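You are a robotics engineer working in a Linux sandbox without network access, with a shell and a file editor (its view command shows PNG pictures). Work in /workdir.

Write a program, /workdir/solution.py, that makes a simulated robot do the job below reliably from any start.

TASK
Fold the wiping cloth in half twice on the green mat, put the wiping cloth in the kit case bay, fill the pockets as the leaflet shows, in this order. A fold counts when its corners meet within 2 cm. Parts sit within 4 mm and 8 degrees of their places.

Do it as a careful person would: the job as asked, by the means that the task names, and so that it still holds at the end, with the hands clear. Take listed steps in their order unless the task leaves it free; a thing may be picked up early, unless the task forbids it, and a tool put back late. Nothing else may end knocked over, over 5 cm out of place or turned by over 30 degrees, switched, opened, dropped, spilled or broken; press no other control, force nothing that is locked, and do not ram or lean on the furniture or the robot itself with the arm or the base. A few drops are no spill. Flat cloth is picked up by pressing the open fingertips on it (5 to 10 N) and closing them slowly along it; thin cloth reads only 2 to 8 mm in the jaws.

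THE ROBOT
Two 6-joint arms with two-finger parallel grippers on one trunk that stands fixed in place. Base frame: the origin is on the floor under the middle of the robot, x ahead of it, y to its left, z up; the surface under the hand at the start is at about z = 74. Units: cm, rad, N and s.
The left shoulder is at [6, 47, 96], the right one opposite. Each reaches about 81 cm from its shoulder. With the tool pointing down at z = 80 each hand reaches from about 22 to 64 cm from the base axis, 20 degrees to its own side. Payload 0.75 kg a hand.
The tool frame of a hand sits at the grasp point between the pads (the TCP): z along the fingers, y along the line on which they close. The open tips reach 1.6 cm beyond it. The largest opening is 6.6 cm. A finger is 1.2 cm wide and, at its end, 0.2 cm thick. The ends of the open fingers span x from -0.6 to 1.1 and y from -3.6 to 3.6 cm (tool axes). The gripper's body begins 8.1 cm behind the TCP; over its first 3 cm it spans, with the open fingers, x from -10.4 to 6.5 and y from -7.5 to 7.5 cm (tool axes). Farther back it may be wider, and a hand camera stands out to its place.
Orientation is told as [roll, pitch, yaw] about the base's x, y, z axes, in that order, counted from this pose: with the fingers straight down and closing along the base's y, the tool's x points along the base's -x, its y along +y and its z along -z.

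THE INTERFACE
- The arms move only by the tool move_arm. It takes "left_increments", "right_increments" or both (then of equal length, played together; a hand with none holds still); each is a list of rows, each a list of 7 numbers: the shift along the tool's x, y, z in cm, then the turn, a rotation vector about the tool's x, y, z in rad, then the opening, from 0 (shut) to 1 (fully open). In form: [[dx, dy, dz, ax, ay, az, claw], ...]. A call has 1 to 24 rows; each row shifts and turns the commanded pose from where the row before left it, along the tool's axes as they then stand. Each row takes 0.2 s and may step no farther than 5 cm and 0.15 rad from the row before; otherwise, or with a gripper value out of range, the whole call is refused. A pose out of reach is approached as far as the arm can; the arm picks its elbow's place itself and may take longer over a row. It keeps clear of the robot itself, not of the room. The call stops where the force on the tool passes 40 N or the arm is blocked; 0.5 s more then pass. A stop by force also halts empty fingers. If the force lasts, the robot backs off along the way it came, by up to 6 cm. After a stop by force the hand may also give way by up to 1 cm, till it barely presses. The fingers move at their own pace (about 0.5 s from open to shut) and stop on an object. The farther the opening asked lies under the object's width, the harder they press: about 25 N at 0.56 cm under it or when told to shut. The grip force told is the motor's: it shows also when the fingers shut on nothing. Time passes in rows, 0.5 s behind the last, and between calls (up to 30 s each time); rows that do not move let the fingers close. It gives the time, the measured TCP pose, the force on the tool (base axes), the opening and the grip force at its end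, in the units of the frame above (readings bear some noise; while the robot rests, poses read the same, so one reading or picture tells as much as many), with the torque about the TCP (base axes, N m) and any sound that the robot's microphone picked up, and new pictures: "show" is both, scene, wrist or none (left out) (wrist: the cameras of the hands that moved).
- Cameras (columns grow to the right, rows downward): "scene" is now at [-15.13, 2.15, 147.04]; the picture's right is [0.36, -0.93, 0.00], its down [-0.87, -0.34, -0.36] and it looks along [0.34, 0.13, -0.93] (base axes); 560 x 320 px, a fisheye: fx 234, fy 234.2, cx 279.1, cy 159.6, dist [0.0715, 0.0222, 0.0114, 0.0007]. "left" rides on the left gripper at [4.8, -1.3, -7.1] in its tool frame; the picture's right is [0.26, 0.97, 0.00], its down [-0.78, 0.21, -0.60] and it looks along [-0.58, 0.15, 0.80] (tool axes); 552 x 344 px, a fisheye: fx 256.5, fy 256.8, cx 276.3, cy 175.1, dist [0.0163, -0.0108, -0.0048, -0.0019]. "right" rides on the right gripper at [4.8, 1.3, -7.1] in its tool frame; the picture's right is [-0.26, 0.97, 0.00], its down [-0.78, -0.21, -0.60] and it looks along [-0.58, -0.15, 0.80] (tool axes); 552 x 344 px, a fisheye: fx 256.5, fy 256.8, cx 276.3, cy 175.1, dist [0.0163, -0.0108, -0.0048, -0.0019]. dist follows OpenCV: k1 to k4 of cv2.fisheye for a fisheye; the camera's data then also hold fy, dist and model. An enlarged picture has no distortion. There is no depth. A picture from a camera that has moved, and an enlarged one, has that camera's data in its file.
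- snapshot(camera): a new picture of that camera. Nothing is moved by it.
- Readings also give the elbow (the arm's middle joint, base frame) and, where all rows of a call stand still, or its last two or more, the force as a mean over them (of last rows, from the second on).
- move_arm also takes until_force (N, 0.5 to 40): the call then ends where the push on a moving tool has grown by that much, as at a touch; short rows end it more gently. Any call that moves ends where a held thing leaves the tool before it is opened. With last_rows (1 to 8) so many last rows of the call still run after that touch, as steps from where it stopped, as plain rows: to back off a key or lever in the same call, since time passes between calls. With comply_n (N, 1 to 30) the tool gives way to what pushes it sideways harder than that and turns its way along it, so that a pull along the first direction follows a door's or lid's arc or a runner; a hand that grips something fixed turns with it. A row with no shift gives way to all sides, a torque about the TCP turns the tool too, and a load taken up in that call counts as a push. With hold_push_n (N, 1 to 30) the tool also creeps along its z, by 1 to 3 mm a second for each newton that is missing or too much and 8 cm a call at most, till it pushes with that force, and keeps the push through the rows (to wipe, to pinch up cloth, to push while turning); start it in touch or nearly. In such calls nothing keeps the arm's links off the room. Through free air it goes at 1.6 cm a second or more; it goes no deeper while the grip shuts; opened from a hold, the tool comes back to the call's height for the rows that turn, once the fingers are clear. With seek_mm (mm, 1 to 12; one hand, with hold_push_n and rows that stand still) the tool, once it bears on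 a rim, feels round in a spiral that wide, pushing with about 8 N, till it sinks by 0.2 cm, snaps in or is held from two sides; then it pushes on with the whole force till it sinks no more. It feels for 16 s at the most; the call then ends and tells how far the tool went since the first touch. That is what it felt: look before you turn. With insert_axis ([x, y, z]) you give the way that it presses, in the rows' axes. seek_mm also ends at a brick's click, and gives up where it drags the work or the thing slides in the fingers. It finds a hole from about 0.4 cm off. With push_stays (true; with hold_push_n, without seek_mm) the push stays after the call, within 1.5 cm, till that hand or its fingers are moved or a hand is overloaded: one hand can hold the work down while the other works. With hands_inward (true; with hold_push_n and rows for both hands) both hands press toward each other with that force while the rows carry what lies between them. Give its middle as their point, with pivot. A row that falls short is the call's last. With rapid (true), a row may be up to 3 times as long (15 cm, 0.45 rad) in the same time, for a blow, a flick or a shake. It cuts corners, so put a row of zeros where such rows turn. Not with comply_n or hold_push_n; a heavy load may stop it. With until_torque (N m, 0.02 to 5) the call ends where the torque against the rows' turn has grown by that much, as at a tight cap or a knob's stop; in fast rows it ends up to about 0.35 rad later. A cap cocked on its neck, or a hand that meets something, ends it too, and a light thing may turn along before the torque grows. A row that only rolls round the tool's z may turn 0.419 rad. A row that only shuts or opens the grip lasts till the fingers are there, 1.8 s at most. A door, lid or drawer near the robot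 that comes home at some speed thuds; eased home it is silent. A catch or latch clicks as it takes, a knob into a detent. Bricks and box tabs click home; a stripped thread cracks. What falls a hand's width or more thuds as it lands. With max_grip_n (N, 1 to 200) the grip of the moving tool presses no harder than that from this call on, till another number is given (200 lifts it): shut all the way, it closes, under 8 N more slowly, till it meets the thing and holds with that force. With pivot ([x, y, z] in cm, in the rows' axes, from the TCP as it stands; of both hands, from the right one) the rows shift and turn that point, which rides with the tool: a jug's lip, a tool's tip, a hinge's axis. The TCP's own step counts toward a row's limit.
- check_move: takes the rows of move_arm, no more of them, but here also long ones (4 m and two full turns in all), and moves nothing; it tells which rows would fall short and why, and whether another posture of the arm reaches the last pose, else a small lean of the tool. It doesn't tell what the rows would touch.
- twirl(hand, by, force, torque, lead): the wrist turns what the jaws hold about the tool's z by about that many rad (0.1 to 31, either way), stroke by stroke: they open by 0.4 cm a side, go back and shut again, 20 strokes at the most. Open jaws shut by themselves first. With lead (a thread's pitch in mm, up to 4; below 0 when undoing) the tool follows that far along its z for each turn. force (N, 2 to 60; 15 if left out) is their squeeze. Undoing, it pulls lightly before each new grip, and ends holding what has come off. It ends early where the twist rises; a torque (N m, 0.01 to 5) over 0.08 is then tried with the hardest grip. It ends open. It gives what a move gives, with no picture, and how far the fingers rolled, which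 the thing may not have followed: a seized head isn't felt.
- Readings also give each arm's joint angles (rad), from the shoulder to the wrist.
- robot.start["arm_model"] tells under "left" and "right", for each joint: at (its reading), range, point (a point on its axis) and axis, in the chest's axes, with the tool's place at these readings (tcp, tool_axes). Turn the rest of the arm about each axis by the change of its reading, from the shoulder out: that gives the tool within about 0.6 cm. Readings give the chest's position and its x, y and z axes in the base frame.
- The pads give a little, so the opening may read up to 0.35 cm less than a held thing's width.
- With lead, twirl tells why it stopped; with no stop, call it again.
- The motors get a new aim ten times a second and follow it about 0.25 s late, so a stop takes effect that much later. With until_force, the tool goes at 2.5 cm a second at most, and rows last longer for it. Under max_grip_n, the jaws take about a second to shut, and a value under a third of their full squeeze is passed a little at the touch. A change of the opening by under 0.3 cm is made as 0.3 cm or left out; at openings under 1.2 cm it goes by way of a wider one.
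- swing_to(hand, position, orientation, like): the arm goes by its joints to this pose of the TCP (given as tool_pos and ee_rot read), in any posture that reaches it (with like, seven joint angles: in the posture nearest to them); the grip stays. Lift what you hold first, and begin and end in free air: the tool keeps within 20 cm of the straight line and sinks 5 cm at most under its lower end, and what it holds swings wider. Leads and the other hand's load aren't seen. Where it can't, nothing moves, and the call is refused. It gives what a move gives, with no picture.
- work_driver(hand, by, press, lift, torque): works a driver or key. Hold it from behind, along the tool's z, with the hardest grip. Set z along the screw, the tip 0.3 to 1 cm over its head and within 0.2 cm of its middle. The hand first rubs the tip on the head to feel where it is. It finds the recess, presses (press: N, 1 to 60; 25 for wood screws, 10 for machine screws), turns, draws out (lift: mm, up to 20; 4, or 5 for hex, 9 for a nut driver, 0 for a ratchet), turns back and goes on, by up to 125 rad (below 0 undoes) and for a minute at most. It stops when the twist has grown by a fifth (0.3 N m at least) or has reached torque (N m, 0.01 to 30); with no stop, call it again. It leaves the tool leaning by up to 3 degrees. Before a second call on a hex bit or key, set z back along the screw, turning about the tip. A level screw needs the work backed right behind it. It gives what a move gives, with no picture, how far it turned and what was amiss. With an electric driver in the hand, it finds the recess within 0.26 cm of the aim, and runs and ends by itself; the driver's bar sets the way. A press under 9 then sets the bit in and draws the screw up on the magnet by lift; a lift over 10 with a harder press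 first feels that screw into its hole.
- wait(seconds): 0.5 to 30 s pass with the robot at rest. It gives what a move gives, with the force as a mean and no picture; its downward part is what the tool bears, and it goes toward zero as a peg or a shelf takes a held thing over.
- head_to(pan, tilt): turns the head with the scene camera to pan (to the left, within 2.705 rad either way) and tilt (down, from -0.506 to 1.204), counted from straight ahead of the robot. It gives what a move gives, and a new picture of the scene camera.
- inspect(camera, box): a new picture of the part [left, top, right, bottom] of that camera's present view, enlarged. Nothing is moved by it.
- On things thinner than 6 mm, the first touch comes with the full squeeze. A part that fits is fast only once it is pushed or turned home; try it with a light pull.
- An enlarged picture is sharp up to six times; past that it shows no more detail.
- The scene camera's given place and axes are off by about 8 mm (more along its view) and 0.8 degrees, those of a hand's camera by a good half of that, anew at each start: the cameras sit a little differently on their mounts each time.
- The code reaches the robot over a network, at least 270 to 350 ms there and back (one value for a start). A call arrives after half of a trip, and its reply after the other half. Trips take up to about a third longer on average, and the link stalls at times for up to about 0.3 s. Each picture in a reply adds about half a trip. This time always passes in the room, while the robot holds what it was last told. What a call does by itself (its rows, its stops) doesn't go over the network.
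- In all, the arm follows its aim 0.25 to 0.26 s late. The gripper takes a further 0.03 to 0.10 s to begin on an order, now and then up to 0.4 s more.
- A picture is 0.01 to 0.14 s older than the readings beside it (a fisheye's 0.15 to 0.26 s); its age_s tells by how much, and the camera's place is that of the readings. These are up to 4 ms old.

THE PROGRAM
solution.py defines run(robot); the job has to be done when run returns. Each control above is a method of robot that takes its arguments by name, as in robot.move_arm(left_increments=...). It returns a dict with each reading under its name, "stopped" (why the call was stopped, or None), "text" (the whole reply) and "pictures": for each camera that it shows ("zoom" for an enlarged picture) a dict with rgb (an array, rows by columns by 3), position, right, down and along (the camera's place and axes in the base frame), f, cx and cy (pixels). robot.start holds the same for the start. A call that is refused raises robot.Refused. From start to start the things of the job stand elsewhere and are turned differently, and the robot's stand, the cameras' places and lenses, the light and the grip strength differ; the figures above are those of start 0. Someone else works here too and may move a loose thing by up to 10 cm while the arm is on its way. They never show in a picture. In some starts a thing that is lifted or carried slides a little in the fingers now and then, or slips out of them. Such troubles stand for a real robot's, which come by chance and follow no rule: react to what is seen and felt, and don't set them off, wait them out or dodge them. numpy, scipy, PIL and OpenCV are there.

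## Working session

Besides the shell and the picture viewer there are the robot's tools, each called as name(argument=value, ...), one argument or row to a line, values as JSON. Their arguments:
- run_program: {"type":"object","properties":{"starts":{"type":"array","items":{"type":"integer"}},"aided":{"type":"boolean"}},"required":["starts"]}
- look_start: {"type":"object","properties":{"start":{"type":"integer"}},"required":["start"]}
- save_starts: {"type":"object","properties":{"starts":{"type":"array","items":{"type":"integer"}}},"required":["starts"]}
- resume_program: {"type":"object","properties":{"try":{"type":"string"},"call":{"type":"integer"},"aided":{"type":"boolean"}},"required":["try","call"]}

Start 0 reads:
t: 0.0
left_tool_pos: [39.75, 28.01, 99.79]
left_ee_rot: [0.007, 0.009, -0.002]
left_force: [-0.2, 0.6, 0.1]
left_torque: [0.0, 0.0, 0.0]
left_finger_gap: 6.6
left_grip_force: 0.0
left_joint angles: [0.513, 0.117, 0.0, 1.632, 0.0, 1.405, 0.511]
left_elbow: [14.19, 42.4, 125.11]
right_tool_pos: [34.66, -7.16, 100.77]
right_ee_rot: [-0.013, 0.007, 0.002]
right_force: [0.0, -0.5, 0.1]
right_torque: [-0.01, 0.04, -0.01]
right_finger_gap: 6.6
right_grip_force: 0.0
right_joint angles: [0.948, 0.49, 0.0, 1.045, -0.002, 1.621, 0.946]
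right_elbow: [17.3, -31.3, 119.69]
chest position: [0.01, -0.01, 96.02]
chest axes: [[1.0, 0.0, 0.0], [0.0, 1.0, 0.0], [0.0, 0.0, 1.0]]
head pan, tilt: [0.37, 1.201]
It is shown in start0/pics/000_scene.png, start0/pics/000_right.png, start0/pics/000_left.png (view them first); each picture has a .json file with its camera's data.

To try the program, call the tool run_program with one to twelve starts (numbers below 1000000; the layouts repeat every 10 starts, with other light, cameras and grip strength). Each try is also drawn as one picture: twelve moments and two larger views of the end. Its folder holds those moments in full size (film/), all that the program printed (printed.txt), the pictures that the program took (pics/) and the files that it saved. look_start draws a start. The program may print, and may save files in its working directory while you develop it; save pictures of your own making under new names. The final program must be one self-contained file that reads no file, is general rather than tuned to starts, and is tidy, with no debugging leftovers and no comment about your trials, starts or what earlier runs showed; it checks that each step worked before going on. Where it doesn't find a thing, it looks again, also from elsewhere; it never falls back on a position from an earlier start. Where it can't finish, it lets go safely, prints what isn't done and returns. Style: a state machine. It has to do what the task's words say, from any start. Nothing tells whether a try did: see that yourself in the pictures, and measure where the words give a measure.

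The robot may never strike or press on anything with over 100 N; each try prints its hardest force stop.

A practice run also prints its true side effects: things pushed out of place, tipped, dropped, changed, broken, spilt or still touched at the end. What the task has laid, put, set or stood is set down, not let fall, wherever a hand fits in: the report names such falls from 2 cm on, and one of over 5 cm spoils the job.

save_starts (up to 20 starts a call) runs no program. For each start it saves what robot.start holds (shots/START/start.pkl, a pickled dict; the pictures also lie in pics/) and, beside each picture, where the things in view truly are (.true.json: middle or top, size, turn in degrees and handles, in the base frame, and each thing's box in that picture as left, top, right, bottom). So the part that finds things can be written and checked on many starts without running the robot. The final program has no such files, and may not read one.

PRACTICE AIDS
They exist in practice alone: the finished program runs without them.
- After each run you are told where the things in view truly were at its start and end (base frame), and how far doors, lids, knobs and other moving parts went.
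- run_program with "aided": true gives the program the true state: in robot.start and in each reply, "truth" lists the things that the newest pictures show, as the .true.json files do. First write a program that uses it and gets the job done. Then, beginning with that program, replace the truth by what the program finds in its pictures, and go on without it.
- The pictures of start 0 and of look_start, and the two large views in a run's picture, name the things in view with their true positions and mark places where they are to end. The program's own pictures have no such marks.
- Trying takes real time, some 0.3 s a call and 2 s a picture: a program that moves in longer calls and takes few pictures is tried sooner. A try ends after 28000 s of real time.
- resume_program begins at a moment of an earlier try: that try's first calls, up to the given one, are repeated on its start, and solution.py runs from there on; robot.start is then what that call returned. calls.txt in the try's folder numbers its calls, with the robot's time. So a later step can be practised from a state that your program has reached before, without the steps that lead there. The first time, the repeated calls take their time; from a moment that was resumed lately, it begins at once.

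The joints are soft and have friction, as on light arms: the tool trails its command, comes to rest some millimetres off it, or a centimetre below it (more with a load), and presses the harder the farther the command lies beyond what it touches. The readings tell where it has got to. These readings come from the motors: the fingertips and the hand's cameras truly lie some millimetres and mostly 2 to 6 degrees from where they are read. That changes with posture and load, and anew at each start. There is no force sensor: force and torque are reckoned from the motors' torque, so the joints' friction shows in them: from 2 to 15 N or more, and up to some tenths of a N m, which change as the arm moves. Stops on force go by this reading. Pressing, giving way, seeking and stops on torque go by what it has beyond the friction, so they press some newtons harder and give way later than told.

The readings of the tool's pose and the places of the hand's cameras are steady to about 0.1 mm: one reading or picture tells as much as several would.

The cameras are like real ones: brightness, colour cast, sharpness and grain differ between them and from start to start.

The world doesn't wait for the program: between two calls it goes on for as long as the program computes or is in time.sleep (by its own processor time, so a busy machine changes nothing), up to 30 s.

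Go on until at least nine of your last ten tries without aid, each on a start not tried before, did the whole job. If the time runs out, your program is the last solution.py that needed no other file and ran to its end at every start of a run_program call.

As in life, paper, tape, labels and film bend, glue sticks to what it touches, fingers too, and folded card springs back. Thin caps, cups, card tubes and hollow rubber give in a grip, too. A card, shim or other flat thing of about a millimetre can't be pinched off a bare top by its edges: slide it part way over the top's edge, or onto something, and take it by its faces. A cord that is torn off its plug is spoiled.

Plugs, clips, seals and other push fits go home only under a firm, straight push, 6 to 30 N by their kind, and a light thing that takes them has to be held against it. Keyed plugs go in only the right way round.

```bash
cd /workdir; ls -laR . | head -50; cat start0/pics/*.json; nproc; free -g; python3 -V; pip list 2>/dev/null
```

```text
.:
total 16
drwxr-xr-x  4 agent agent 4096 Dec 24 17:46 .
drwxr-xr-x 22 root  root  4096 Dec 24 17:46 ..
drwxr-xr-x  2 agent agent 4096 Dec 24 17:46 pics
drwxr-xr-x  3 agent agent 4096 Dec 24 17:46 start0

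./pics:
total 8
drwxr-xr-x 2 agent agent 4096 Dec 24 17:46 .
drwxr-xr-x 4 agent agent 4096 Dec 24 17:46 ..

./start0:
total 12
drwxr-xr-x 3 agent agent 4096 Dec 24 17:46 .
drwxr-xr-x 4 agent agent 4096 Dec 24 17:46 ..
drwxr-xr-x 2 agent agent 4096 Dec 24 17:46 pics

./start0/pics:
total 820
drwxr-xr-x 2 agent agent   4096 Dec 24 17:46 .
drwxr-xr-x 3 agent agent   4096 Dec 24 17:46 ..
-rw-r--r-- 1 agent agent    273 Jan  1  1970 000_left.json
-rw-r--r-- 1 agent agent 265685 Jan  1  1970 000_left.png
-rw-r--r-- 1 agent agent    273 Jan  1  1970 000_right.json
-rw-r--r-- 1 agent agent 282237 Jan  1  1970 000_right.png
-rw-r--r-- 1 agent agent    270 Jan  1  1970 000_scene.json
-rw-r--r-- 1 agent agent 266262 Jan  1  1970 000_scene.png
{"position": [34.89, 26.73, 106.95], "right": [-0.2551, 0.9669, 0.0082], "down": [0.7816, 0.2012, 0.5904], "along": [0.5693, 0.1569, -0.807], "f": 256.5, "cx": 276.3, "cy": 175.1, "fy": 256.8, "dist": [0.0163, -0.0108, -0.0048, -0.0019], "model": "fisheye", "age_s": 0.207}{"position": [29.67, -5.81, 107.82], "right": [0.2544, 0.967, -0.0149], "down": [0.7798, -0.196, 0.5945], "along": [0.572, -0.1629, -0.8039], "f": 256.5, "cx": 276.3, "cy": 175.1, "fy": 256.8, "dist": [0.0163, -0.0108, -0.0048, -0.0019], "model": "fisheye", "age_s": 0.186}{"position": [-15.13, 2.15, 147.04], "right": [0.3609, -0.9326, 0.0], "down": [-0.8692, -0.3364, -0.3624], "along": [0.3379, 0.1308, -0.932], "f": 234.0, "cx": 279.1, "cy": 159.6, "fy": 234.2, "dist": [0.0715, 0.0222, 0.0114, 0.0007], "model": "fisheye", "age_s": 0.198}2
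               total        used        free      shared  buff/cache   available
Mem:               3           0           3           0           0           3
Swap:              0           0           0
Python 3.13.15
```

View /workdir/start0/pics/000_scene.png

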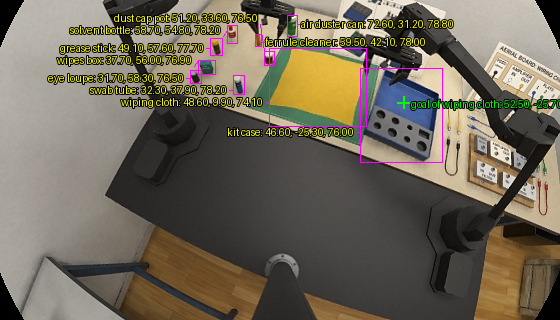

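View /workdir/start0/pics/000_right.png

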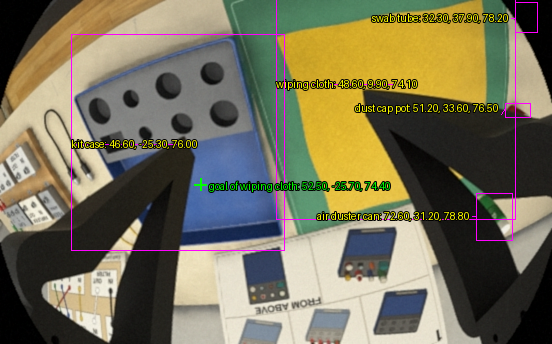

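View /workdir/start0/pics/000_left.png

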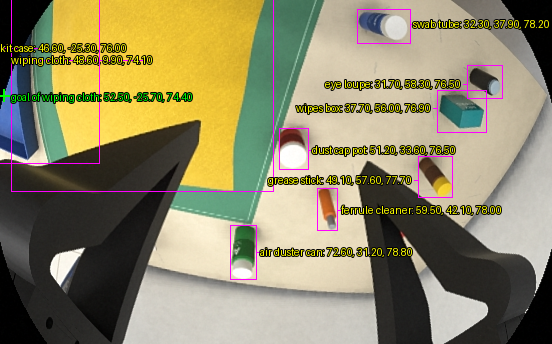

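save_starts(
  starts=[0,1,2,3,4,5,6,7,8,9,10,11,12,13,14,15,16,17,18,19],
)

```text
shots/0: start.pkl, pics/000_scene.true.json, pics/000_right.true.json, pics/000_left.true.json
shots/1: start.pkl, pics/000_scene.true.json, pics/000_right.true.json, pics/000_left.true.json
shots/2: start.pkl, pics/000_scene.true.json, pics/000_right.true.json, pics/000_left.true.json
shots/3: start.pkl, pics/000_scene.true.json, pics/000_right.true.json, pics/000_left.true.json
shots/4: start.pkl, pics/000_scene.true.json, pics/000_right.true.json, pics/000_left.true.json
shots/5: start.pkl, pics/000_scene.true.json, pics/000_right.true.json, pics/000_left.true.json
shots/6: start.pkl, pics/000_scene.true.json, pics/000_right.true.json, pics/000_left.true.json
shots/7: start.pkl, pics/000_scene.true.json, pics/000_right.true.json, pics/000_left.true.json
shots/8: start.pkl, pics/000_scene.true.json, pics/000_right.true.json, pics/000_left.true.json
shots/9: start.pkl, pics/000_scene.true.json, pics/000_right.true.json, pics/000_left.true.json
shots/10: start.pkl, pics/000_scene.true.json, pics/000_right.true.json, pics/000_left.true.json
shots/11: start.pkl, pics/000_scene.true.json, pics/000_right.true.json, pics/000_left.true.json
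shots/12: start.pkl, pics/000_scene.true.json, pics/000_right.true.json, pics/000_left.true.json
shots/13: start.pkl, pics/000_scene.true.json, pics/000_right.true.json, pics/000_left.true.json
shots/14: start.pkl, pics/000_scene.true.json, pics/000_right.true.json, pics/000_left.true.json
shots/15: start.pkl, pics/000_scene.true.json, pics/000_right.true.json, pics/000_left.true.json
shots/16: start.pkl, pics/000_scene.true.json, pics/000_right.true.json, pics/000_left.true.json
shots/17: start.pkl, pics/000_scene.true.json, pics/000_right.true.json, pics/000_left.true.json
shots/18: start.pkl, pics/000_scene.true.json, pics/000_right.true.json, pics/000_left.true.json
shots/19: start.pkl, pics/000_scene.true.json, pics/000_right.true.json, pics/000_left.true.json
```

look_start(
  start=1,
)

```text
t: 0.0
left_tool_pos: [32.62, 13.85, 104.3]
left_ee_rot: [0.011, 0.009, -0.002]
left_force: [0.4, -0.8, -0.6]
left_torque: [0.01, 0.0, 0.0]
left_finger_gap: 6.59
left_grip_force: 0.0
left_joint angles: [0.894, 0.236, 0.0, 1.319, 0.0, 1.6, 0.892]
left_elbow: [14.02, 37.01, 123.81]
right_tool_pos: [32.57, -13.99, 104.99]
right_ee_rot: [-0.008, 0.007, 0.0]
right_force: [0.8, 0.3, 0.0]
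right_torque: [-0.01, -0.02, 0.03]
right_finger_gap: 6.59
right_grip_force: 0.0
right_joint angles: [0.894, 0.23, 0.0, 1.304, 0.0, 1.62, 0.894]
right_elbow: [13.91, -37.2, 123.89]
chest position: [0.0, 0.01, 96.0]
chest axes: [[1.0, -0.0004, 0.0], [0.0004, 1.0, 0.0], [0.0, 0.0, 1.0]]
head pan, tilt: [-0.169, 0.731]
pictures: runs/002_start1/pics/000_scene.png, runs/002_start1/pics/000_right.png, runs/002_start1/pics/000_left.png
```

```bash
cd /workdir; cat shots/0/pics/000_scene.true.json; echo; python3 -c "
import pickle
s=pickle.load(open('shots/0/start.pkl','rb'))
for k,v in s.items():
    if k=='pictures':
        for c,p in v.items(): print(c,{a:(b if a!='rgb' else b.shape) for a,b in p.items()})
    else: print(k,repr(v))
"; python3 -c "
import numpy,scipy,cv2,PIL;print(numpy.__version__,scipy.__version__,cv2.__version__,PIL.__version__)
import matplotlib"; ls runs/*
```

```text
{"time_s": 0.0, "things": [{"name": "wiping cloth", "centre": [48.6, 9.9, 74.1], "corners": [[33.3, -6.9, 74.1], [65.5, -4.9, 74.1], [62.9, 27.3, 74.1], [30.6, 25.4, 74.1]], "top_z": 74.3, "own_corners": [[30.6, 25.4, 74.1], [33.3, -6.9, 74.1], [65.5, -4.9, 74.1], [62.9, 27.3, 74.1]], "lies_open": 1.0, "box": [269, 48, 366, 126]}, {"name": "green mat", "top": [48.5, 10.0, 74.0], "size": [44.0, 44.0], "yaw": -90.0}, {"name": "kit case bay", "top": [52.5, -25.7, 74.4], "size": [24.4, 19.4], "yaw": 86.0}, {"name": "kit case", "centre": [46.6, -25.3, 76.0], "size": [25.6, 32.4, 4.0], "yaw": 86.0, "tilt": 0, "foot_top_z": [74.0, 78.0], "box": [360, 68, 442, 162]}, {"name": "air duster can", "centre": [72.6, 31.2, 78.8], "size": [4.0, 4.0, 9.6], "yaw": -16.0, "tilt": 0, "foot_top_z": [74.0, 83.6], "box": [287, 15, 297, 36]}, {"name": "swab tube", "centre": [32.3, 37.9, 78.2], "size": [2.5, 2.5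, 8.4], "yaw": -21.0, "tilt": 0, "foot_top_z": [74.0, 82.4], "box": [233, 75, 244, 94]}, {"name": "solvent bottle", "centre": [58.7, 54.8, 78.2], "size": [3.4, 3.4, 8.4], "yaw": -72.0, "tilt": 0, "foot_top_z": [74.0, 82.4], "box": [227, 25, 237, 43]}, {"name": "grease stick", "centre": [49.1, 57.6, 77.7], "size": [2.8, 2.8, 7.4], "yaw": 135.0, "tilt": 0, "foot_top_z": [74.0, 81.4], "box": [210, 38, 222, 55]}, {"name": "wipes box", "centre": [37.7, 56.0, 76.9], "size": [4.4, 2.8, 5.8], "yaw": -66.0, "tilt": 0, "foot_top_z": [74.0, 79.8], "box": [198, 60, 215, 74]}, {"name": "ferrule cleaner", "centre": [59.5, 42.1, 78.0], "size": [2.0, 2.0, 8.0], "yaw": 2.0, "tilt": 0, "foot_top_z": [74.0, 82.0], "box": [255, 34, 261, 46]}, {"name": "eye loupe", "centre": [31.7, 58.3, 76.5], "size": [2.9, 2.9, 5.1], "yaw": 137.0, "tilt": 0, "foot_top_z": [74.0, 79.1], "box": [190, 70, 201, 83]}, {"name": "dust cap pot", "centre": [51.2, 33.6, 76.5], "size": [3.6, 3.6, 5.0], "yaw": 147.0, "tilt": 0, "foot_top_z": [74.0, 79.0], "box": [264, 51, 274, 65]}]}
stopped None
text 't: 0.0\nleft_tool_pos: [39.75, 28.01, 99.79]\nleft_ee_rot: [0.007, 0.009, -0.002]\nleft_force: [-0.2, 0.6, 0.1]\nleft_torque: [0.0, 0.0, 0.0]\nleft_finger_gap: 6.6\nleft_grip_force: 0.0\nleft_joint angles: [0.513, 0.117, 0.0, 1.632, 0.0, 1.405, 0.511]\nleft_elbow: [14.19, 42.4, 125.11]\nright_tool_pos: [34.66, -7.16, 100.77]\nright_ee_rot: [-0.013, 0.007, 0.002]\nright_force: [0.0, -0.5, 0.1]\nright_torque: [-0.01, 0.04, -0.01]\nright_finger_gap: 6.6\nright_grip_force: 0.0\nright_joint angles: [0.948, 0.49, 0.0, 1.045, -0.002, 1.621, 0.946]\nright_elbow: [17.3, -31.3, 119.69]\nchest position: [0.01, -0.01, 96.02]\nchest axes: [[1.0, 0.0, 0.0], [0.0, 1.0, 0.0], [0.0, 0.0, 1.0]]\nhead pan, tilt: [0.37, 1.201]'
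t 0.0
left_tool_pos [39.75, 28.01, 99.79]
left_ee_rot [0.007, 0.009, -0.002]
left_force [-0.2, 0.6, 0.1]
left_torque [0.0, 0.0, 0.0]
left_finger_gap 6.6
left_grip_force 0.0
left_joint angles [0.513, 0.117, 0.0, 1.632, 0.0, 1.405, 0.511]
left_elbow [14.19, 42.4, 125.11]
right_tool_pos [34.66, -7.16, 100.77]
right_ee_rot [-0.013, 0.007, 0.002]
right_force [0.0, -0.5, 0.1]
right_torque [-0.01, 0.04, -0.01]
right_finger_gap 6.6
right_grip_force 0.0
right_joint angles [0.948, 0.49, 0.0, 1.045, -0.002, 1.621, 0.946]
right_elbow [17.3, -31.3, 119.69]
chest position [0.01, -0.01, 96.02]
chest axes [[1.0, 0.0, 0.0], [0.0, 1.0, 0.0], [0.0, 0.0, 1.0]]
head pan, tilt [0.37, 1.201]
scene {'position': array([-15.13,   2.15, 147.04]), 'right': array([ 0.3609, -0.9326,  0.    ]), 'down': array([-0.8692, -0.3364, -0.3624]), 'along': array([ 0.3379,  0.1308, -0.932 ]), 'f': 234.0, 'cx': 279.1, 'cy': 159.6, 'fy': 234.2, 'dist': array([0.0715, 0.0222, 0.0114, 0.0007]), 'model': 'fisheye', 'age_s': 0.198, 'rgb': (320, 560, 3)}
right {'position': array([ 29.67,  -5.81, 107.82]), 'right': array([ 0.2544,  0.967 , -0.0149]), 'down': array([ 0.7798, -0.196 ,  0.5945]), 'along': array([ 0.572 , -0.1629, -0.8039]), 'f': 256.5, 'cx': 276.3, 'cy': 175.1, 'fy': 256.8, 'dist': array([ 0.0163, -0.0108, -0.0048, -0.0019]), 'model': 'fisheye', 'age_s': 0.186, 'rgb': (344, 552, 3)}
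left {'position': array([ 34.89,  26.73, 106.95]), 'right': array([-0.2551,  0.9669,  0.0082]), 'down': array([0.7816, 0.2012, 0.5904]), 'along': array([ 0.5693,  0.1569, -0.807 ]), 'f': 256.5, 'cx': 276.3, 'cy': 175.1, 'fy': 256.8, 'dist': array([ 0.0163, -0.0108, -0.0048, -0.0019]), 'model': 'fisheye', 'age_s': 0.207, 'rgb': (344, 552, 3)}
arm_model {'left': {'at': [0.51313, 0.11764, 0.0, 1.63171, -0.00087, 1.40447, 0.51138], 'range': [[-3.05433, 3.05433], [-1.81514, 1.22173], [0.0, 0.0], [0.03491, 3.10669], [-3.05433, 3.05433], [-1.8326, 2.19911], [-3.05433, 3.05433]], 'point': [[6.0, 47.0, -4.8], [6.0, 47.0, 0.0], [6.0, 47.0, 0.0], [14.22, 42.37, 29.09], [31.37, 32.71, 25.54], [39.94, 27.88, 23.76], [39.84, 27.95, 13.29]], 'axis': [[0.0, 0.0, -1.0], [0.4908, 0.8713, 0.0], [0.0, 0.0, 0.0], [0.4908, 0.8713, 0.0], [-0.8574, 0.483, 0.1777], [0.491, 0.8712, 0.0008], [0.0102, -0.0067, 0.9999]], 'slides': [False, False, False, False, False, False, False], 'tcp': [39.75, 28.01, 3.79], 'tool_axes': [[-1.0, 0.001, 0.0094], [0.001, 1.0, 0.0067], [-0.0094, 0.0067, -0.9999]]}, 'right': {'at': [0.94824, 0.49009, 0.0, 1.04493, -0.00157, 1.62106, 0.94579], 'range': [[-3.05433, 3.05433], [-1.81514, 1.22173], [0.0, 0.0], [0.03491, 3.10669], [-3.05433, 3.05433], [-1.8326, 2.19911], [-3.05433, 3.05433]], 'point': [[6.0, -47.0, -4.81], [6.0, -47.0, 0.0], [6.0, -47.0, 0.0], [17.3, -31.26, 23.67], [28.96, -15.02, 24.38], [34.78, -6.91, 24.74], [34.71, -7.04, 14.26]], 'axis': [[0.0, 0.0, 1.0], [-0.8123, 0.5832, 0.0], [0.0, 0.0, 0.0], [-0.8123, 0.5832, 0.0], [0.5828, 0.8118, 0.0357], [-0.8123, 0.5832, -0.0016], [-0.0071, -0.0127, -0.9999]], 'slides': [False, False, False, False, False, False, False], 'tcp': [34.65, -7.16, 4.76], 'tool_axes': [[-1.0, -0.0015, 0.0064], [-0.0015, 0.9999, -0.0127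], [-0.0063, -0.0127, -0.9999]]}}
2.3.5 1.16.1 4.12.0 12.3.0
picsTraceback (most recent call last):
  File "<string>", line 3, in <module>
    import matplotlib
ModuleNotFoundError: No module named 'matplotlib'
```

View /workdir/runs/002_start1/pics/000_scene.png

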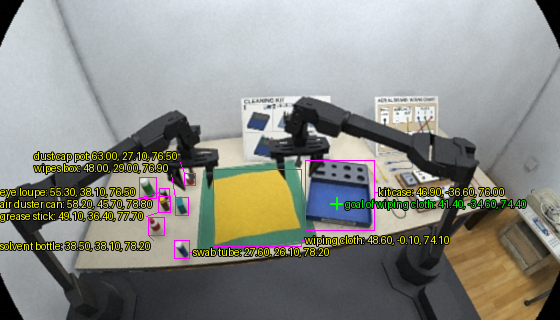

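```bash
cd /workdir; mkdir -p dev view; cat > dev/overview.py <<'E'
import pickle, json, numpy as np, cv2
for part in range(4):
    rows=[]
    for s in range(part*5,part*5+5):
        st=pickle.load(open(f'shots/{s}/start.pkl','rb'))
        ims=[]
        for c in ('scene','left','right'):
            im=st['pictures'][c]['rgb'][:,:,::-1].copy()
            can=np.zeros((344,560,3),np.uint8); can[:im.shape[0],:im.shape[1]]=im[:344,:560]
            cv2.putText(can,f'{s} {c}',(5,20),0,0.6,(0,0,255),2)
            ims.append(can)
        rows.append(np.hstack(ims))
    cv2.imwrite(f'view/over{part}.png',np.vstack(rows))
for s in range(20):
    st=pickle.load(open(f'shots/{s}/start.pkl','rb'))
    print('=====',s, st['left_tool_pos'],st['right_tool_pos'],st['head pan, tilt'], st['chest position'], st['pictures']['scene']['position'], st['pictures']['scene']['f'], st['pictures']['left']['f'],st['pictures']['right']['f'], st['arm_model']['left']['point'][1])
    if s>=12: continue
    seen={}
    for c in ('scene','left','right'):
        for t in json.load(open(f'shots/{s}/pics/000_{c}.true.json'))['things']:
            seen[t['name']]=t
    for n,t in seen.items():
        print('  ',n,{k:v for k,v in t.items() if k not in('name','box','tilt','foot_top_z','own_corners')})
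E
python3 dev/overview.py
```

```text
===== 0 [39.75, 28.01, 99.79] [34.66, -7.16, 100.77] [0.37, 1.201] [0.01, -0.01, 96.02] [-15.13   2.15 147.04] 234.0 256.5 256.5 [6.0, 47.0, 0.0]
   wiping cloth {'centre': [48.6, 9.9, 74.1], 'corners': [[33.3, -6.9, 74.1], [65.5, -4.9, 74.1], [62.9, 27.3, 74.1], [30.6, 25.4, 74.1]], 'top_z': 74.3, 'lies_open': 1.0}
   green mat {'top': [48.5, 10.0, 74.0], 'size': [44.0, 44.0], 'yaw': -90.0}
   kit case bay {'top': [52.5, -25.7, 74.4], 'size': [24.4, 19.4], 'yaw': 86.0}
   kit case {'centre': [46.6, -25.3, 76.0], 'size': [25.6, 32.4, 4.0], 'yaw': 86.0}
   air duster can {'centre': [72.6, 31.2, 78.8], 'size': [4.0, 4.0, 9.6], 'yaw': -16.0}
   swab tube {'centre': [32.3, 37.9, 78.2], 'size': [2.5, 2.5, 8.4], 'yaw': -21.0}
   solvent bottle {'centre': [58.7, 54.8, 78.2], 'size': [3.4, 3.4, 8.4], 'yaw': -72.0}
   grease stick {'centre': [49.1, 57.6, 77.7], 'size': [2.8, 2.8, 7.4], 'yaw': 135.0}
   wipes box {'centre': [37.7, 56.0, 76.9], 'size': [4.4, 2.8, 5.8], 'yaw': -66.0}
   ferrule cleaner {'centre': [59.5, 42.1, 78.0], 'size': [2.0, 2.0, 8.0], 'yaw': 2.0}
   eye loupe {'centre': [31.7, 58.3, 76.5], 'size': [2.9, 2.9, 5.1], 'yaw': 137.0}
   dust cap pot {'centre': [51.2, 33.6, 76.5], 'size': [3.6, 3.6, 5.0], 'yaw': 147.0}
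===== 1 [32.62, 13.85, 104.3] [32.57, -13.99, 104.99] [-0.169, 0.731] [0.0, 0.01, 96.0] [-11.68  -1.53 150.66] 234.0 256.5 256.5 [6.0, 47.0, 0.0]
   wiping cloth {'centre': [48.6, -0.1, 74.1], 'corners': [[33.2, -16.9, 74.1], [65.5, -14.9, 74.1], [62.9, 17.3, 74.1], [30.6, 15.3, 74.1]], 'top_z': 74.3, 'lies_open': 1.0}
   green mat {'top': [48.5, 0.0, 74.0], 'size': [44.0, 44.0], 'yaw': -90.0}
   kit case bay {'top': [41.4, -34.6, 74.4], 'size': [24.4, 19.4], 'yaw': -110.0}
   kit case {'centre': [46.9, -36.6, 76.0], 'size': [25.6, 32.4, 4.0], 'yaw': -110.0}
   air duster can {'centre': [58.2, 45.7, 78.8], 'size': [4.0, 4.0, 9.6], 'yaw': 67.0}
   swab tube {'centre': [27.6, 26.1, 78.2], 'size': [2.5, 2.5, 8.4], 'yaw': 11.0}
   solvent bottle {'centre': [38.5, 38.1, 78.2], 'size': [3.4, 3.4, 8.4], 'yaw': -166.0}
   grease stick {'centre': [49.1, 36.4, 77.7], 'size': [2.8, 2.8, 7.4], 'yaw': -159.0}
   wipes box {'centre': [48.0, 29.0, 76.9], 'size': [4.4, 2.8, 5.8], 'yaw': 17.0}
   ferrule cleaner {'centre': [68.4, 27.1, 78.0], 'size': [2.0, 2.0, 8.0], 'yaw': -70.0}
   eye loupe {'centre': [55.3, 38.1, 76.5], 'size': [2.9, 2.9, 5.1], 'yaw': -148.0}
   dust cap pot {'centre': [63.0, 27.1, 76.5], 'size': [3.6, 3.6, 5.0], 'yaw': -57.0}
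===== 2 [32.5, 14.2, 105.29] [32.37, -14.35, 101.38] [-0.257, 0.574] [0.01, -0.0, 96.02] [-11.22  -2.48 152.14] 234.0 256.5 256.5 [6.0, 47.0, 0.0]
   wiping cloth {'centre': [46.5, 2.5, 74.1], 'corners': [[31.8, -14.9, 74.1], [63.9, -11.6, 74.1], [60.1, 20.4, 74.1], [28.0, 17.2, 74.1]], 'top_z': 74.3, 'lies_open': 1.0}
   green mat {'top': [48.5, 0.0, 74.0], 'size': [44.0, 44.0], 'yaw': -90.0}
   kit case bay {'top': [45.9, -32.7, 74.4], 'size': [24.4, 19.4], 'yaw': -87.0}
   kit case {'centre': [51.8, -32.4, 76.0], 'size': [25.6, 32.4, 4.0], 'yaw': -87.0}
   air duster can {'centre': [33.8, 42.9, 78.8], 'size': [4.0, 4.0, 9.6], 'yaw': 108.0}
   swab tube {'centre': [44.9, 26.8, 78.2], 'size': [2.5, 2.5, 8.4], 'yaw': 20.0}
   solvent bottle {'centre': [50.8, 31.5, 78.2], 'size': [3.4, 3.4, 8.4], 'yaw': 27.0}
   grease stick {'centre': [67.6, 42.3, 77.7], 'size': [2.8, 2.8, 7.4], 'yaw': 81.0}
   wipes box {'centre': [47.7, 41.4, 76.9], 'size': [4.4, 2.8, 5.8], 'yaw': -134.0}
   ferrule cleaner {'centre': [68.7, 27.5, 78.0], 'size': [2.0, 2.0, 8.0], 'yaw': 110.0}
   eye loupe {'centre': [54.2, 44.1, 76.5], 'size': [2.9, 2.9, 5.1], 'yaw': -32.0}
   dust cap pot {'centre': [31.1, 31.9, 76.5], 'size': [3.6, 3.6, 5.0], 'yaw': -146.0}
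===== 3 [36.66, 20.14, 100.39] [34.63, -7.38, 100.18] [-0.023, 0.679] [0.01, 0.0, 96.0] [-11.32  -0.22 151.14] 234.0 256.5 256.5 [6.0, 47.0, 0.0]
   wiping cloth {'centre': [39.8, 6.1, 74.1], 'corners': [[54.5, -10.9, 74.1], [56.5, 21.3, 74.1], [24.2, 23.9, 74.1], [22.4, -8.4, 74.1]], 'top_z': 74.3, 'lies_open': 1.0}
   green mat {'top': [43.5, 5.0, 74.0], 'size': [44.0, 44.0], 'yaw': -90.0}
   kit case bay {'top': [40.2, -36.2, 74.4], 'size': [24.4, 19.4], 'yaw': -89.0}
   kit case {'centre': [46.1, -36.1, 76.0], 'size': [25.6, 32.4, 4.0], 'yaw': -89.0}
   air duster can {'centre': [51.9, 37.9, 78.8], 'size': [4.0, 4.0, 9.6], 'yaw': -20.0}
   swab tube {'centre': [30.0, 34.2, 78.2], 'size': [2.5, 2.5, 8.4], 'yaw': 108.0}
   solvent bottle {'centre': [65.4, 30.3, 78.2], 'size': [3.4, 3.4, 8.4], 'yaw': 106.0}
   grease stick {'centre': [59.5, 32.2, 77.7], 'size': [2.8, 2.8, 7.4], 'yaw': -94.0}
   wipes box {'centre': [35.8, 50.6, 76.9], 'size': [4.4, 2.8, 5.8], 'yaw': -118.0}
   ferrule cleaner {'centre': [23.8, 36.2, 78.0], 'size': [2.0, 2.0, 8.0], 'yaw': 35.0}
   eye loupe {'centre': [42.4, 40.3, 76.5], 'size': [2.9, 2.9, 5.1], 'yaw': 45.0}
   dust cap pot {'centre': [68.0, 43.4, 76.5], 'size': [3.6, 3.6, 5.0], 'yaw': 7.0}
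   leaflet {'centre': [75.2, -14.8, 87.3], 'size': [42.0, 19.3, 26.5], 'yaw': -94.0}
===== 4 [36.65, 20.14, 99.39] [33.1, -12.7, 101.55] [-0.026, 0.553] [-0.0, -0.03, 96.0] [-10.85  -0.25 152.34] 234.0 256.5 256.5 [6.0, 47.0, 0.0]
   wiping cloth {'centre': [47.5, 5.6, 74.1], 'corners': [[33.4, -12.2, 74.1], [65.4, -8.0, 74.4], [60.6, 23.9, 74.1], [28.6, 19.7, 74.1]], 'top_z': 74.4, 'lies_open': 1.0}
   green mat {'top': [43.5, 5.0, 74.0], 'size': [44.0, 44.0], 'yaw': -90.0}
   kit case bay {'top': [45.4, -33.8, 74.4], 'size': [24.4, 19.4], 'yaw': 98.0}
   kit case {'centre': [39.5, -34.6, 76.0], 'size': [25.6, 32.4, 4.0], 'yaw': 98.0}
   air duster can {'centre': [30.9, 41.7, 78.8], 'size': [4.0, 4.0, 9.6], 'yaw': 116.0}
   swab tube {'centre': [68.8, 23.4, 78.2], 'size': [2.5, 2.5, 8.4], 'yaw': -51.0}
   solvent bottle {'centre': [59.4, 37.6, 78.2], 'size': [3.4, 3.4, 8.4], 'yaw': 132.0}
   grease stick {'centre': [23.5, 36.2, 77.7], 'size': [2.8, 2.8, 7.4], 'yaw': 58.0}
   wipes box {'centre': [29.0, 33.7, 76.9], 'size': [4.4, 2.8, 5.8], 'yaw': -107.0}
   ferrule cleaner {'centre': [35.6, 28.7, 78.0], 'size': [2.0, 2.0, 8.0], 'yaw': -95.0}
   eye loupe {'centre': [44.8, 30.7, 76.5], 'size': [2.9, 2.9, 5.1], 'yaw': 34.0}
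   dust cap pot {'centre': [52.9, 41.4, 76.5], 'size': [3.6, 3.6, 5.0], 'yaw': 78.0}
===== 5 [24.74, 65.91, 103.08] [27.25, -10.0, 107.72] [-0.201, 1.201] [0.02, 0.0, 95.99] [-14.85  -1.18 147.05] 234.0 256.5 256.5 [6.0, 47.0, 0.0]
   wiping cloth {'centre': [51.0, 3.8, 74.1], 'corners': [[34.7, -12.0, 74.1], [67.0, -12.0, 74.1], [66.4, 20.3, 74.1], [34.1, 20.3, 74.1]], 'top_z': 74.3, 'lies_open': 1.0}
   green mat {'top': [48.5, 0.0, 74.0], 'size': [44.0, 44.0], 'yaw': -90.0}
   kit case bay {'top': [45.5, -30.7, 74.4], 'size': [24.4, 19.4], 'yaw': -175.0}
   kit case {'centre': [46.0, -36.5, 76.0], 'size': [25.6, 32.4, 4.0], 'yaw': -175.0}
   air duster can {'centre': [63.5, 35.6, 78.8], 'size': [4.0, 4.0, 9.6], 'yaw': 47.0}
   swab tube {'centre': [46.2, 27.2, 78.2], 'size': [2.5, 2.5, 8.4], 'yaw': -122.0}
   solvent bottle {'centre': [68.9, 28.1, 78.2], 'size': [3.4, 3.4, 8.4], 'yaw': 156.0}
   grease stick {'centre': [70.5, 36.7, 77.7], 'size': [2.8, 2.8, 7.4], 'yaw': -84.0}
   wipes box {'centre': [50.7, 36.4, 76.9], 'size': [4.4, 2.8, 5.8], 'yaw': 174.0}
   ferrule cleaner {'centre': [32.7, 40.3, 78.0], 'size': [2.0, 2.0, 8.0], 'yaw': -67.0}
   eye loupe {'centre': [73.7, 21.3, 76.5], 'size': [2.9, 2.9, 5.1], 'yaw': -116.0}
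   dust cap pot {'centre': [35.1, 29.7, 76.5], 'size': [3.6, 3.6, 5.0], 'yaw': 148.0}
===== 6 [36.26, 20.87, 103.06] [33.77, -10.6, 100.59] [0.401, 0.833] [0.01, 0.01, 96.01] [-12.77   3.36 149.75] 234.0 256.5 256.5 [6.0, 47.0, 0.0]
   wiping cloth {'centre': [43.2, 8.7, 74.1], 'corners': [[28.5, -8.7, 74.1], [60.6, -5.5, 74.1], [56.8, 26.6, 74.1], [24.7, 23.4, 74.1]], 'top_z': 74.3, 'lies_open': 1.0}
   green mat {'top': [43.5, 5.0, 74.0], 'size': [44.0, 44.0], 'yaw': -90.0}
   kit case bay {'top': [38.0, -32.7, 74.4], 'size': [24.4, 19.4], 'yaw': -91.0}
   kit case {'centre': [43.9, -32.9, 76.0], 'size': [25.6, 32.4, 4.0], 'yaw': -91.0}
   air duster can {'centre': [29.5, 54.3, 78.8], 'size': [4.0, 4.0, 9.6], 'yaw': -9.0}
   swab tube {'centre': [46.2, 38.1, 78.2], 'size': [2.5, 2.5, 8.4], 'yaw': -157.0}
   solvent bottle {'centre': [63.3, 42.7, 78.2], 'size': [3.4, 3.4, 8.4], 'yaw': -18.0}
   grease stick {'centre': [50.5, 29.3, 77.7], 'size': [2.8, 2.8, 7.4], 'yaw': -138.0}
   wipes box {'centre': [54.2, 36.0, 76.9], 'size': [4.4, 2.8, 5.8], 'yaw': -44.0}
   ferrule cleaner {'centre': [27.6, 42.9, 78.0], 'size': [2.0, 2.0, 8.0], 'yaw': -79.0}
   eye loupe {'centre': [36.3, 33.0, 76.5], 'size': [2.9, 2.9, 5.1], 'yaw': 168.0}
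   dust cap pot {'centre': [27.9, 32.9, 76.5], 'size': [3.6, 3.6, 5.0], 'yaw': 120.0}
   leaflet {'centre': [72.6, -17.7, 87.3], 'size': [42.0, 19.3, 26.5], 'yaw': -90.0}
===== 7 [35.12, 22.66, 107.14] [28.37, -6.25, 107.42] [0.007, 1.168] [0.0, 0.0, 95.99] [-1.4450e+01  4.0000e-02  1.4724e+02] 234.0 256.5 256.5 [6.0, 47.0, 0.0]
   wiping cloth {'centre': [43.6, 4.9, 74.1], 'corners': [[28.3, -11.9, 74.1], [60.5, -9.9, 74.1], [57.9, 22.3, 74.1], [25.6, 20.4, 74.1]], 'top_z': 74.3, 'lies_open': 1.0}
   green mat {'top': [43.5, 5.0, 74.0], 'size': [44.0, 44.0], 'yaw': -90.0}
   kit case bay {'top': [32.6, -28.8, 74.4], 'size': [24.4, 19.4], 'yaw': -83.0}
   kit case {'centre': [38.5, -28.1, 76.0], 'size': [25.6, 32.4, 4.0], 'yaw': -83.0}
   air duster can {'centre': [67.7, 31.7, 78.8], 'size': [4.0, 4.0, 9.6], 'yaw': 178.0}
   swab tube {'centre': [55.0, 39.2, 78.2], 'size': [2.5, 2.5, 8.4], 'yaw': 94.0}
   solvent bottle {'centre': [62.0, 41.6, 78.2], 'size': [3.4, 3.4, 8.4], 'yaw': -97.0}
   grease stick {'centre': [45.6, 43.5, 77.7], 'size': [2.8, 2.8, 7.4], 'yaw': -135.0}
   wipes box {'centre': [23.9, 32.2, 76.9], 'size': [4.4, 2.8, 5.8], 'yaw': 119.0}
   ferrule cleaner {'centre': [22.7, 38.9, 78.0], 'size': [2.0, 2.0, 8.0], 'yaw': 66.0}
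   eye loupe {'centre': [36.2, 40.8, 76.5], 'size': [2.9, 2.9, 5.1], 'yaw': 111.0}
   dust cap pot {'centre': [40.3, 29.4, 76.5], 'size': [3.6, 3.6, 5.0], 'yaw': 153.0}
===== 8 [24.7, 66.15, 106.21] [38.22, -16.94, 96.09] [0.108, 1.201] [-0.01, 0.0, 95.99] [-14.76   0.65 147.04] 234.0 256.5 256.5 [6.0, 47.0, 0.0]
   wiping cloth {'centre': [48.6, -0.1, 74.1], 'corners': [[33.2, -16.9, 74.1], [65.5, -14.9, 74.1], [62.9, 17.3, 74.1], [30.6, 15.3, 74.1]], 'top_z': 74.3, 'lies_open': 1.0}
   green mat {'top': [48.5, 0.0, 74.0], 'size': [44.0, 44.0], 'yaw': -90.0}
   kit case bay {'top': [41.8, -32.9, 74.4], 'size': [24.4, 19.4], 'yaw': -96.0}
   kit case {'centre': [47.6, -33.5, 76.0], 'size': [25.6, 32.4, 4.0], 'yaw': -96.0}
   air duster can {'centre': [44.8, 29.6, 78.8], 'size': [4.0, 4.0, 9.6], 'yaw': 157.0}
   swab tube {'centre': [57.2, 37.9, 78.2], 'size': [2.5, 2.5, 8.4], 'yaw': 38.0}
   solvent bottle {'centre': [71.9, 23.8, 78.2], 'size': [3.4, 3.4, 8.4], 'yaw': -29.0}
   grease stick {'centre': [65.0, 27.0, 77.7], 'size': [2.8, 2.8, 7.4], 'yaw': -102.0}
   wipes box {'centre': [45.1, 46.9, 76.9], 'size': [4.4, 2.8, 5.8], 'yaw': 16.0}
   ferrule cleaner {'centre': [29.2, 33.0, 78.0], 'size': [2.0, 2.0, 8.0], 'yaw': -178.0}
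   eye loupe {'centre': [36.5, 38.9, 76.5], 'size': [2.9, 2.9, 5.1], 'yaw': -155.0}
   dust cap pot {'centre': [30.0, 27.2, 76.5], 'size': [3.6, 3.6, 5.0], 'yaw': 41.0}
===== 9 [36.75, 19.87, 101.56] [28.09, -7.35, 107.73] [0.082, 1.201] [0.0, -0.02, 96.0] [-14.75   0.49 147.04] 234.0 256.5 256.5 [6.0, 47.0, 0.0]
   wiping cloth {'centre': [44.6, -0.9, 74.1], 'corners': [[58.3, -18.8, 74.1], [62.2, 13.3, 74.1], [30.2, 17.8, 74.1], [26.3, -14.3, 74.1]], 'top_z': 74.3, 'lies_open': 1.0}
   green mat {'top': [48.5, 0.0, 74.0], 'size': [44.0, 44.0], 'yaw': -90.0}
   kit case bay {'top': [42.7, -38.0, 74.4], 'size': [24.4, 19.4], 'yaw': -76.0}
   kit case {'centre': [48.4, -36.5, 76.0], 'size': [25.6, 32.4, 4.0], 'yaw': -76.0}
   air duster can {'centre': [39.9, 27.9, 78.8], 'size': [4.0, 4.0, 9.6], 'yaw': 179.0}
   swab tube {'centre': [34.0, 39.7, 78.2], 'size': [2.5, 2.5, 8.4], 'yaw': -139.0}
   solvent bottle {'centre': [31.2, 33.3, 78.2], 'size': [3.4, 3.4, 8.4], 'yaw': 16.0}
   grease stick {'centre': [50.8, 37.9, 77.7], 'size': [2.8, 2.8, 7.4], 'yaw': -91.0}
   wipes box {'centre': [58.6, 46.1, 76.9], 'size': [4.4, 2.8, 5.8], 'yaw': -178.0}
   ferrule cleaner {'centre': [54.2, 30.2, 78.0], 'size': [2.0, 2.0, 8.0], 'yaw': -49.0}
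   eye loupe {'centre': [75.4, 21.2, 76.5], 'size': [2.9, 2.9, 5.1], 'yaw': -29.0}
   dust cap pot {'centre': [40.5, 35.8, 76.5], 'size': [3.6, 3.6, 5.0], 'yaw': -48.0}
===== 10 [42.78, 28.15, 102.98] [28.38, -5.85, 105.37] [-0.056, 0.782] [-0.01, -0.0, 96.0] [-11.82  -0.49 150.19] 234.0 256.5 256.5 [6.0, 47.0, 0.0]
   wiping cloth {'centre': [48.6, 9.9, 74.1], 'corners': [[33.3, -6.9, 74.1], [65.5, -4.9, 74.1], [62.9, 27.3, 74.1], [30.6, 25.3, 74.1]], 'top_z': 74.3, 'lies_open': 1.0}
   green mat {'top': [48.5, 10.0, 74.0], 'size': [44.0, 44.0], 'yaw': -90.0}
   kit case bay {'top': [52.5, -25.8, 74.4], 'size': [24.4, 19.4], 'yaw': 86.0}
   kit case {'centre': [46.6, -25.3, 76.0], 'size': [25.6, 32.4, 4.0], 'yaw': 86.0}
   air duster can {'centre': [72.6, 31.2, 78.8], 'size': [4.0, 4.0, 9.6], 'yaw': -16.0}
   swab tube {'centre': [32.3, 37.9, 78.2], 'size': [2.5, 2.5, 8.4], 'yaw': -21.0}
   solvent bottle {'centre': [58.7, 54.7, 78.2], 'size': [3.4, 3.4, 8.4], 'yaw': -72.0}
   grease stick {'centre': [49.1, 57.6, 77.7], 'size': [2.8, 2.8, 7.4], 'yaw': 135.0}
   wipes box {'centre': [37.7, 56.0, 76.9], 'size': [4.4, 2.8, 5.8], 'yaw': -66.0}
   ferrule cleaner {'centre': [59.5, 42.1, 78.0], 'size': [2.0, 2.0, 8.0], 'yaw': 2.0}
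   eye loupe {'centre': [31.7, 58.3, 76.5], 'size': [2.9, 2.9, 5.1], 'yaw': 137.0}
   dust cap pot {'centre': [51.2, 33.6, 76.5], 'size': [3.6, 3.6, 5.0], 'yaw': 147.0}
===== 11 [37.38, 18.76, 99.78] [32.79, -13.4, 102.2] [-0.204, 0.579] [0.01, 0.0, 95.99] [-11.13  -1.98 152.09] 234.0 256.5 256.5 [6.0, 47.0, 0.0]
   wiping cloth {'centre': [48.6, -0.1, 74.1], 'corners': [[33.2, -16.9, 74.1], [65.5, -14.9, 74.1], [62.9, 17.3, 74.1], [30.6, 15.3, 74.1]], 'top_z': 74.3, 'lies_open': 1.0}
   green mat {'top': [48.5, 0.0, 74.0], 'size': [44.0, 44.0], 'yaw': -90.0}
   kit case bay {'top': [41.4, -34.6, 74.4], 'size': [24.4, 19.4], 'yaw': -110.0}
   kit case {'centre': [46.9, -36.6, 76.0], 'size': [25.6, 32.4, 4.0], 'yaw': -110.0}
   air duster can {'centre': [58.2, 45.7, 78.8], 'size': [4.0, 4.0, 9.6], 'yaw': 67.0}
   swab tube {'centre': [27.6, 26.1, 78.2], 'size': [2.5, 2.5, 8.4], 'yaw': 11.0}
   solvent bottle {'centre': [38.5, 38.1, 78.2], 'size': [3.4, 3.4, 8.4], 'yaw': -166.0}
   grease stick {'centre': [49.1, 36.4, 77.7], 'size': [2.8, 2.8, 7.4], 'yaw': -159.0}
   wipes box {'centre': [48.0, 29.0, 76.9], 'size': [4.4, 2.8, 5.8], 'yaw': 17.0}
   ferrule cleaner {'centre': [68.4, 27.1, 78.0], 'size': [2.0, 2.0, 8.0], 'yaw': -70.0}
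   eye loupe {'centre': [55.3, 38.1, 76.5], 'size': [2.9, 2.9, 5.1], 'yaw': -148.0}
   dust cap pot {'centre': [63.0, 27.1, 76.5], 'size': [3.6, 3.6, 5.0], 'yaw': -57.0}
===== 12 [31.59, 16.04, 107.78] [28.05, -7.48, 107.47] [0.206, 0.801] [0.02, -0.0, 96.01] [-12.1    1.8  150.02] 234.0 256.5 256.5 [6.0, 47.0, 0.0]
===== 13 [30.92, 17.29, 105.61] [34.36, -8.6, 99.6] [0.096, 0.915] [-0.01, -0.01, 96.0] [-12.62   0.78 149.07] 234.0 256.5 256.5 [6.0, 47.0, 0.0]
===== 14 [32.5, 14.21, 104.77] [33.82, -10.57, 98.77] [-0.033, 0.782] [0.01, 0.01, 96.02] [-11.81  -0.3  150.19] 234.0 256.5 256.5 [6.0, 47.0, 0.0]
===== 15 [24.75, 65.89, 102.69] [37.6, -18.31, 99.86] [0.054, 0.599] [-0.01, 0.0, 96.0] [-11.     0.52 151.91] 234.0 256.5 256.5 [6.0, 47.0, 0.0]
===== 16 [36.47, 20.52, 100.34] [34.8, -6.29, 99.83] [0.422, 1.129] [0.01, 0.01, 96.0] [-14.73   2.69 147.48] 234.0 256.5 256.5 [6.0, 47.0, 0.0]
===== 17 [38.61, 31.43, 108.88] [34.22, -9.05, 100.46] [-0.288, 0.96] [0.01, 0.01, 96.0] [-13.21  -2.21 148.7 ] 234.0 256.5 256.5 [6.0, 47.0, 0.0]
===== 18 [33.21, 12.36, 102.77] [33.51, -11.39, 103.01] [0.047, 0.922] [-0.02, -0.01, 96.01] [-12.65   0.38 149.  ] 234.0 256.5 256.5 [6.0, 47.0, 0.0]
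===== 19 [36.63, 20.14, 101.78] [33.17, -12.52, 102.67] [-0.024, 0.979] [0.01, 0.0, 96.0] [-13.02  -0.18 148.56] 234.0 256.5 256.5 [6.0, 47.0, 0.0]
```

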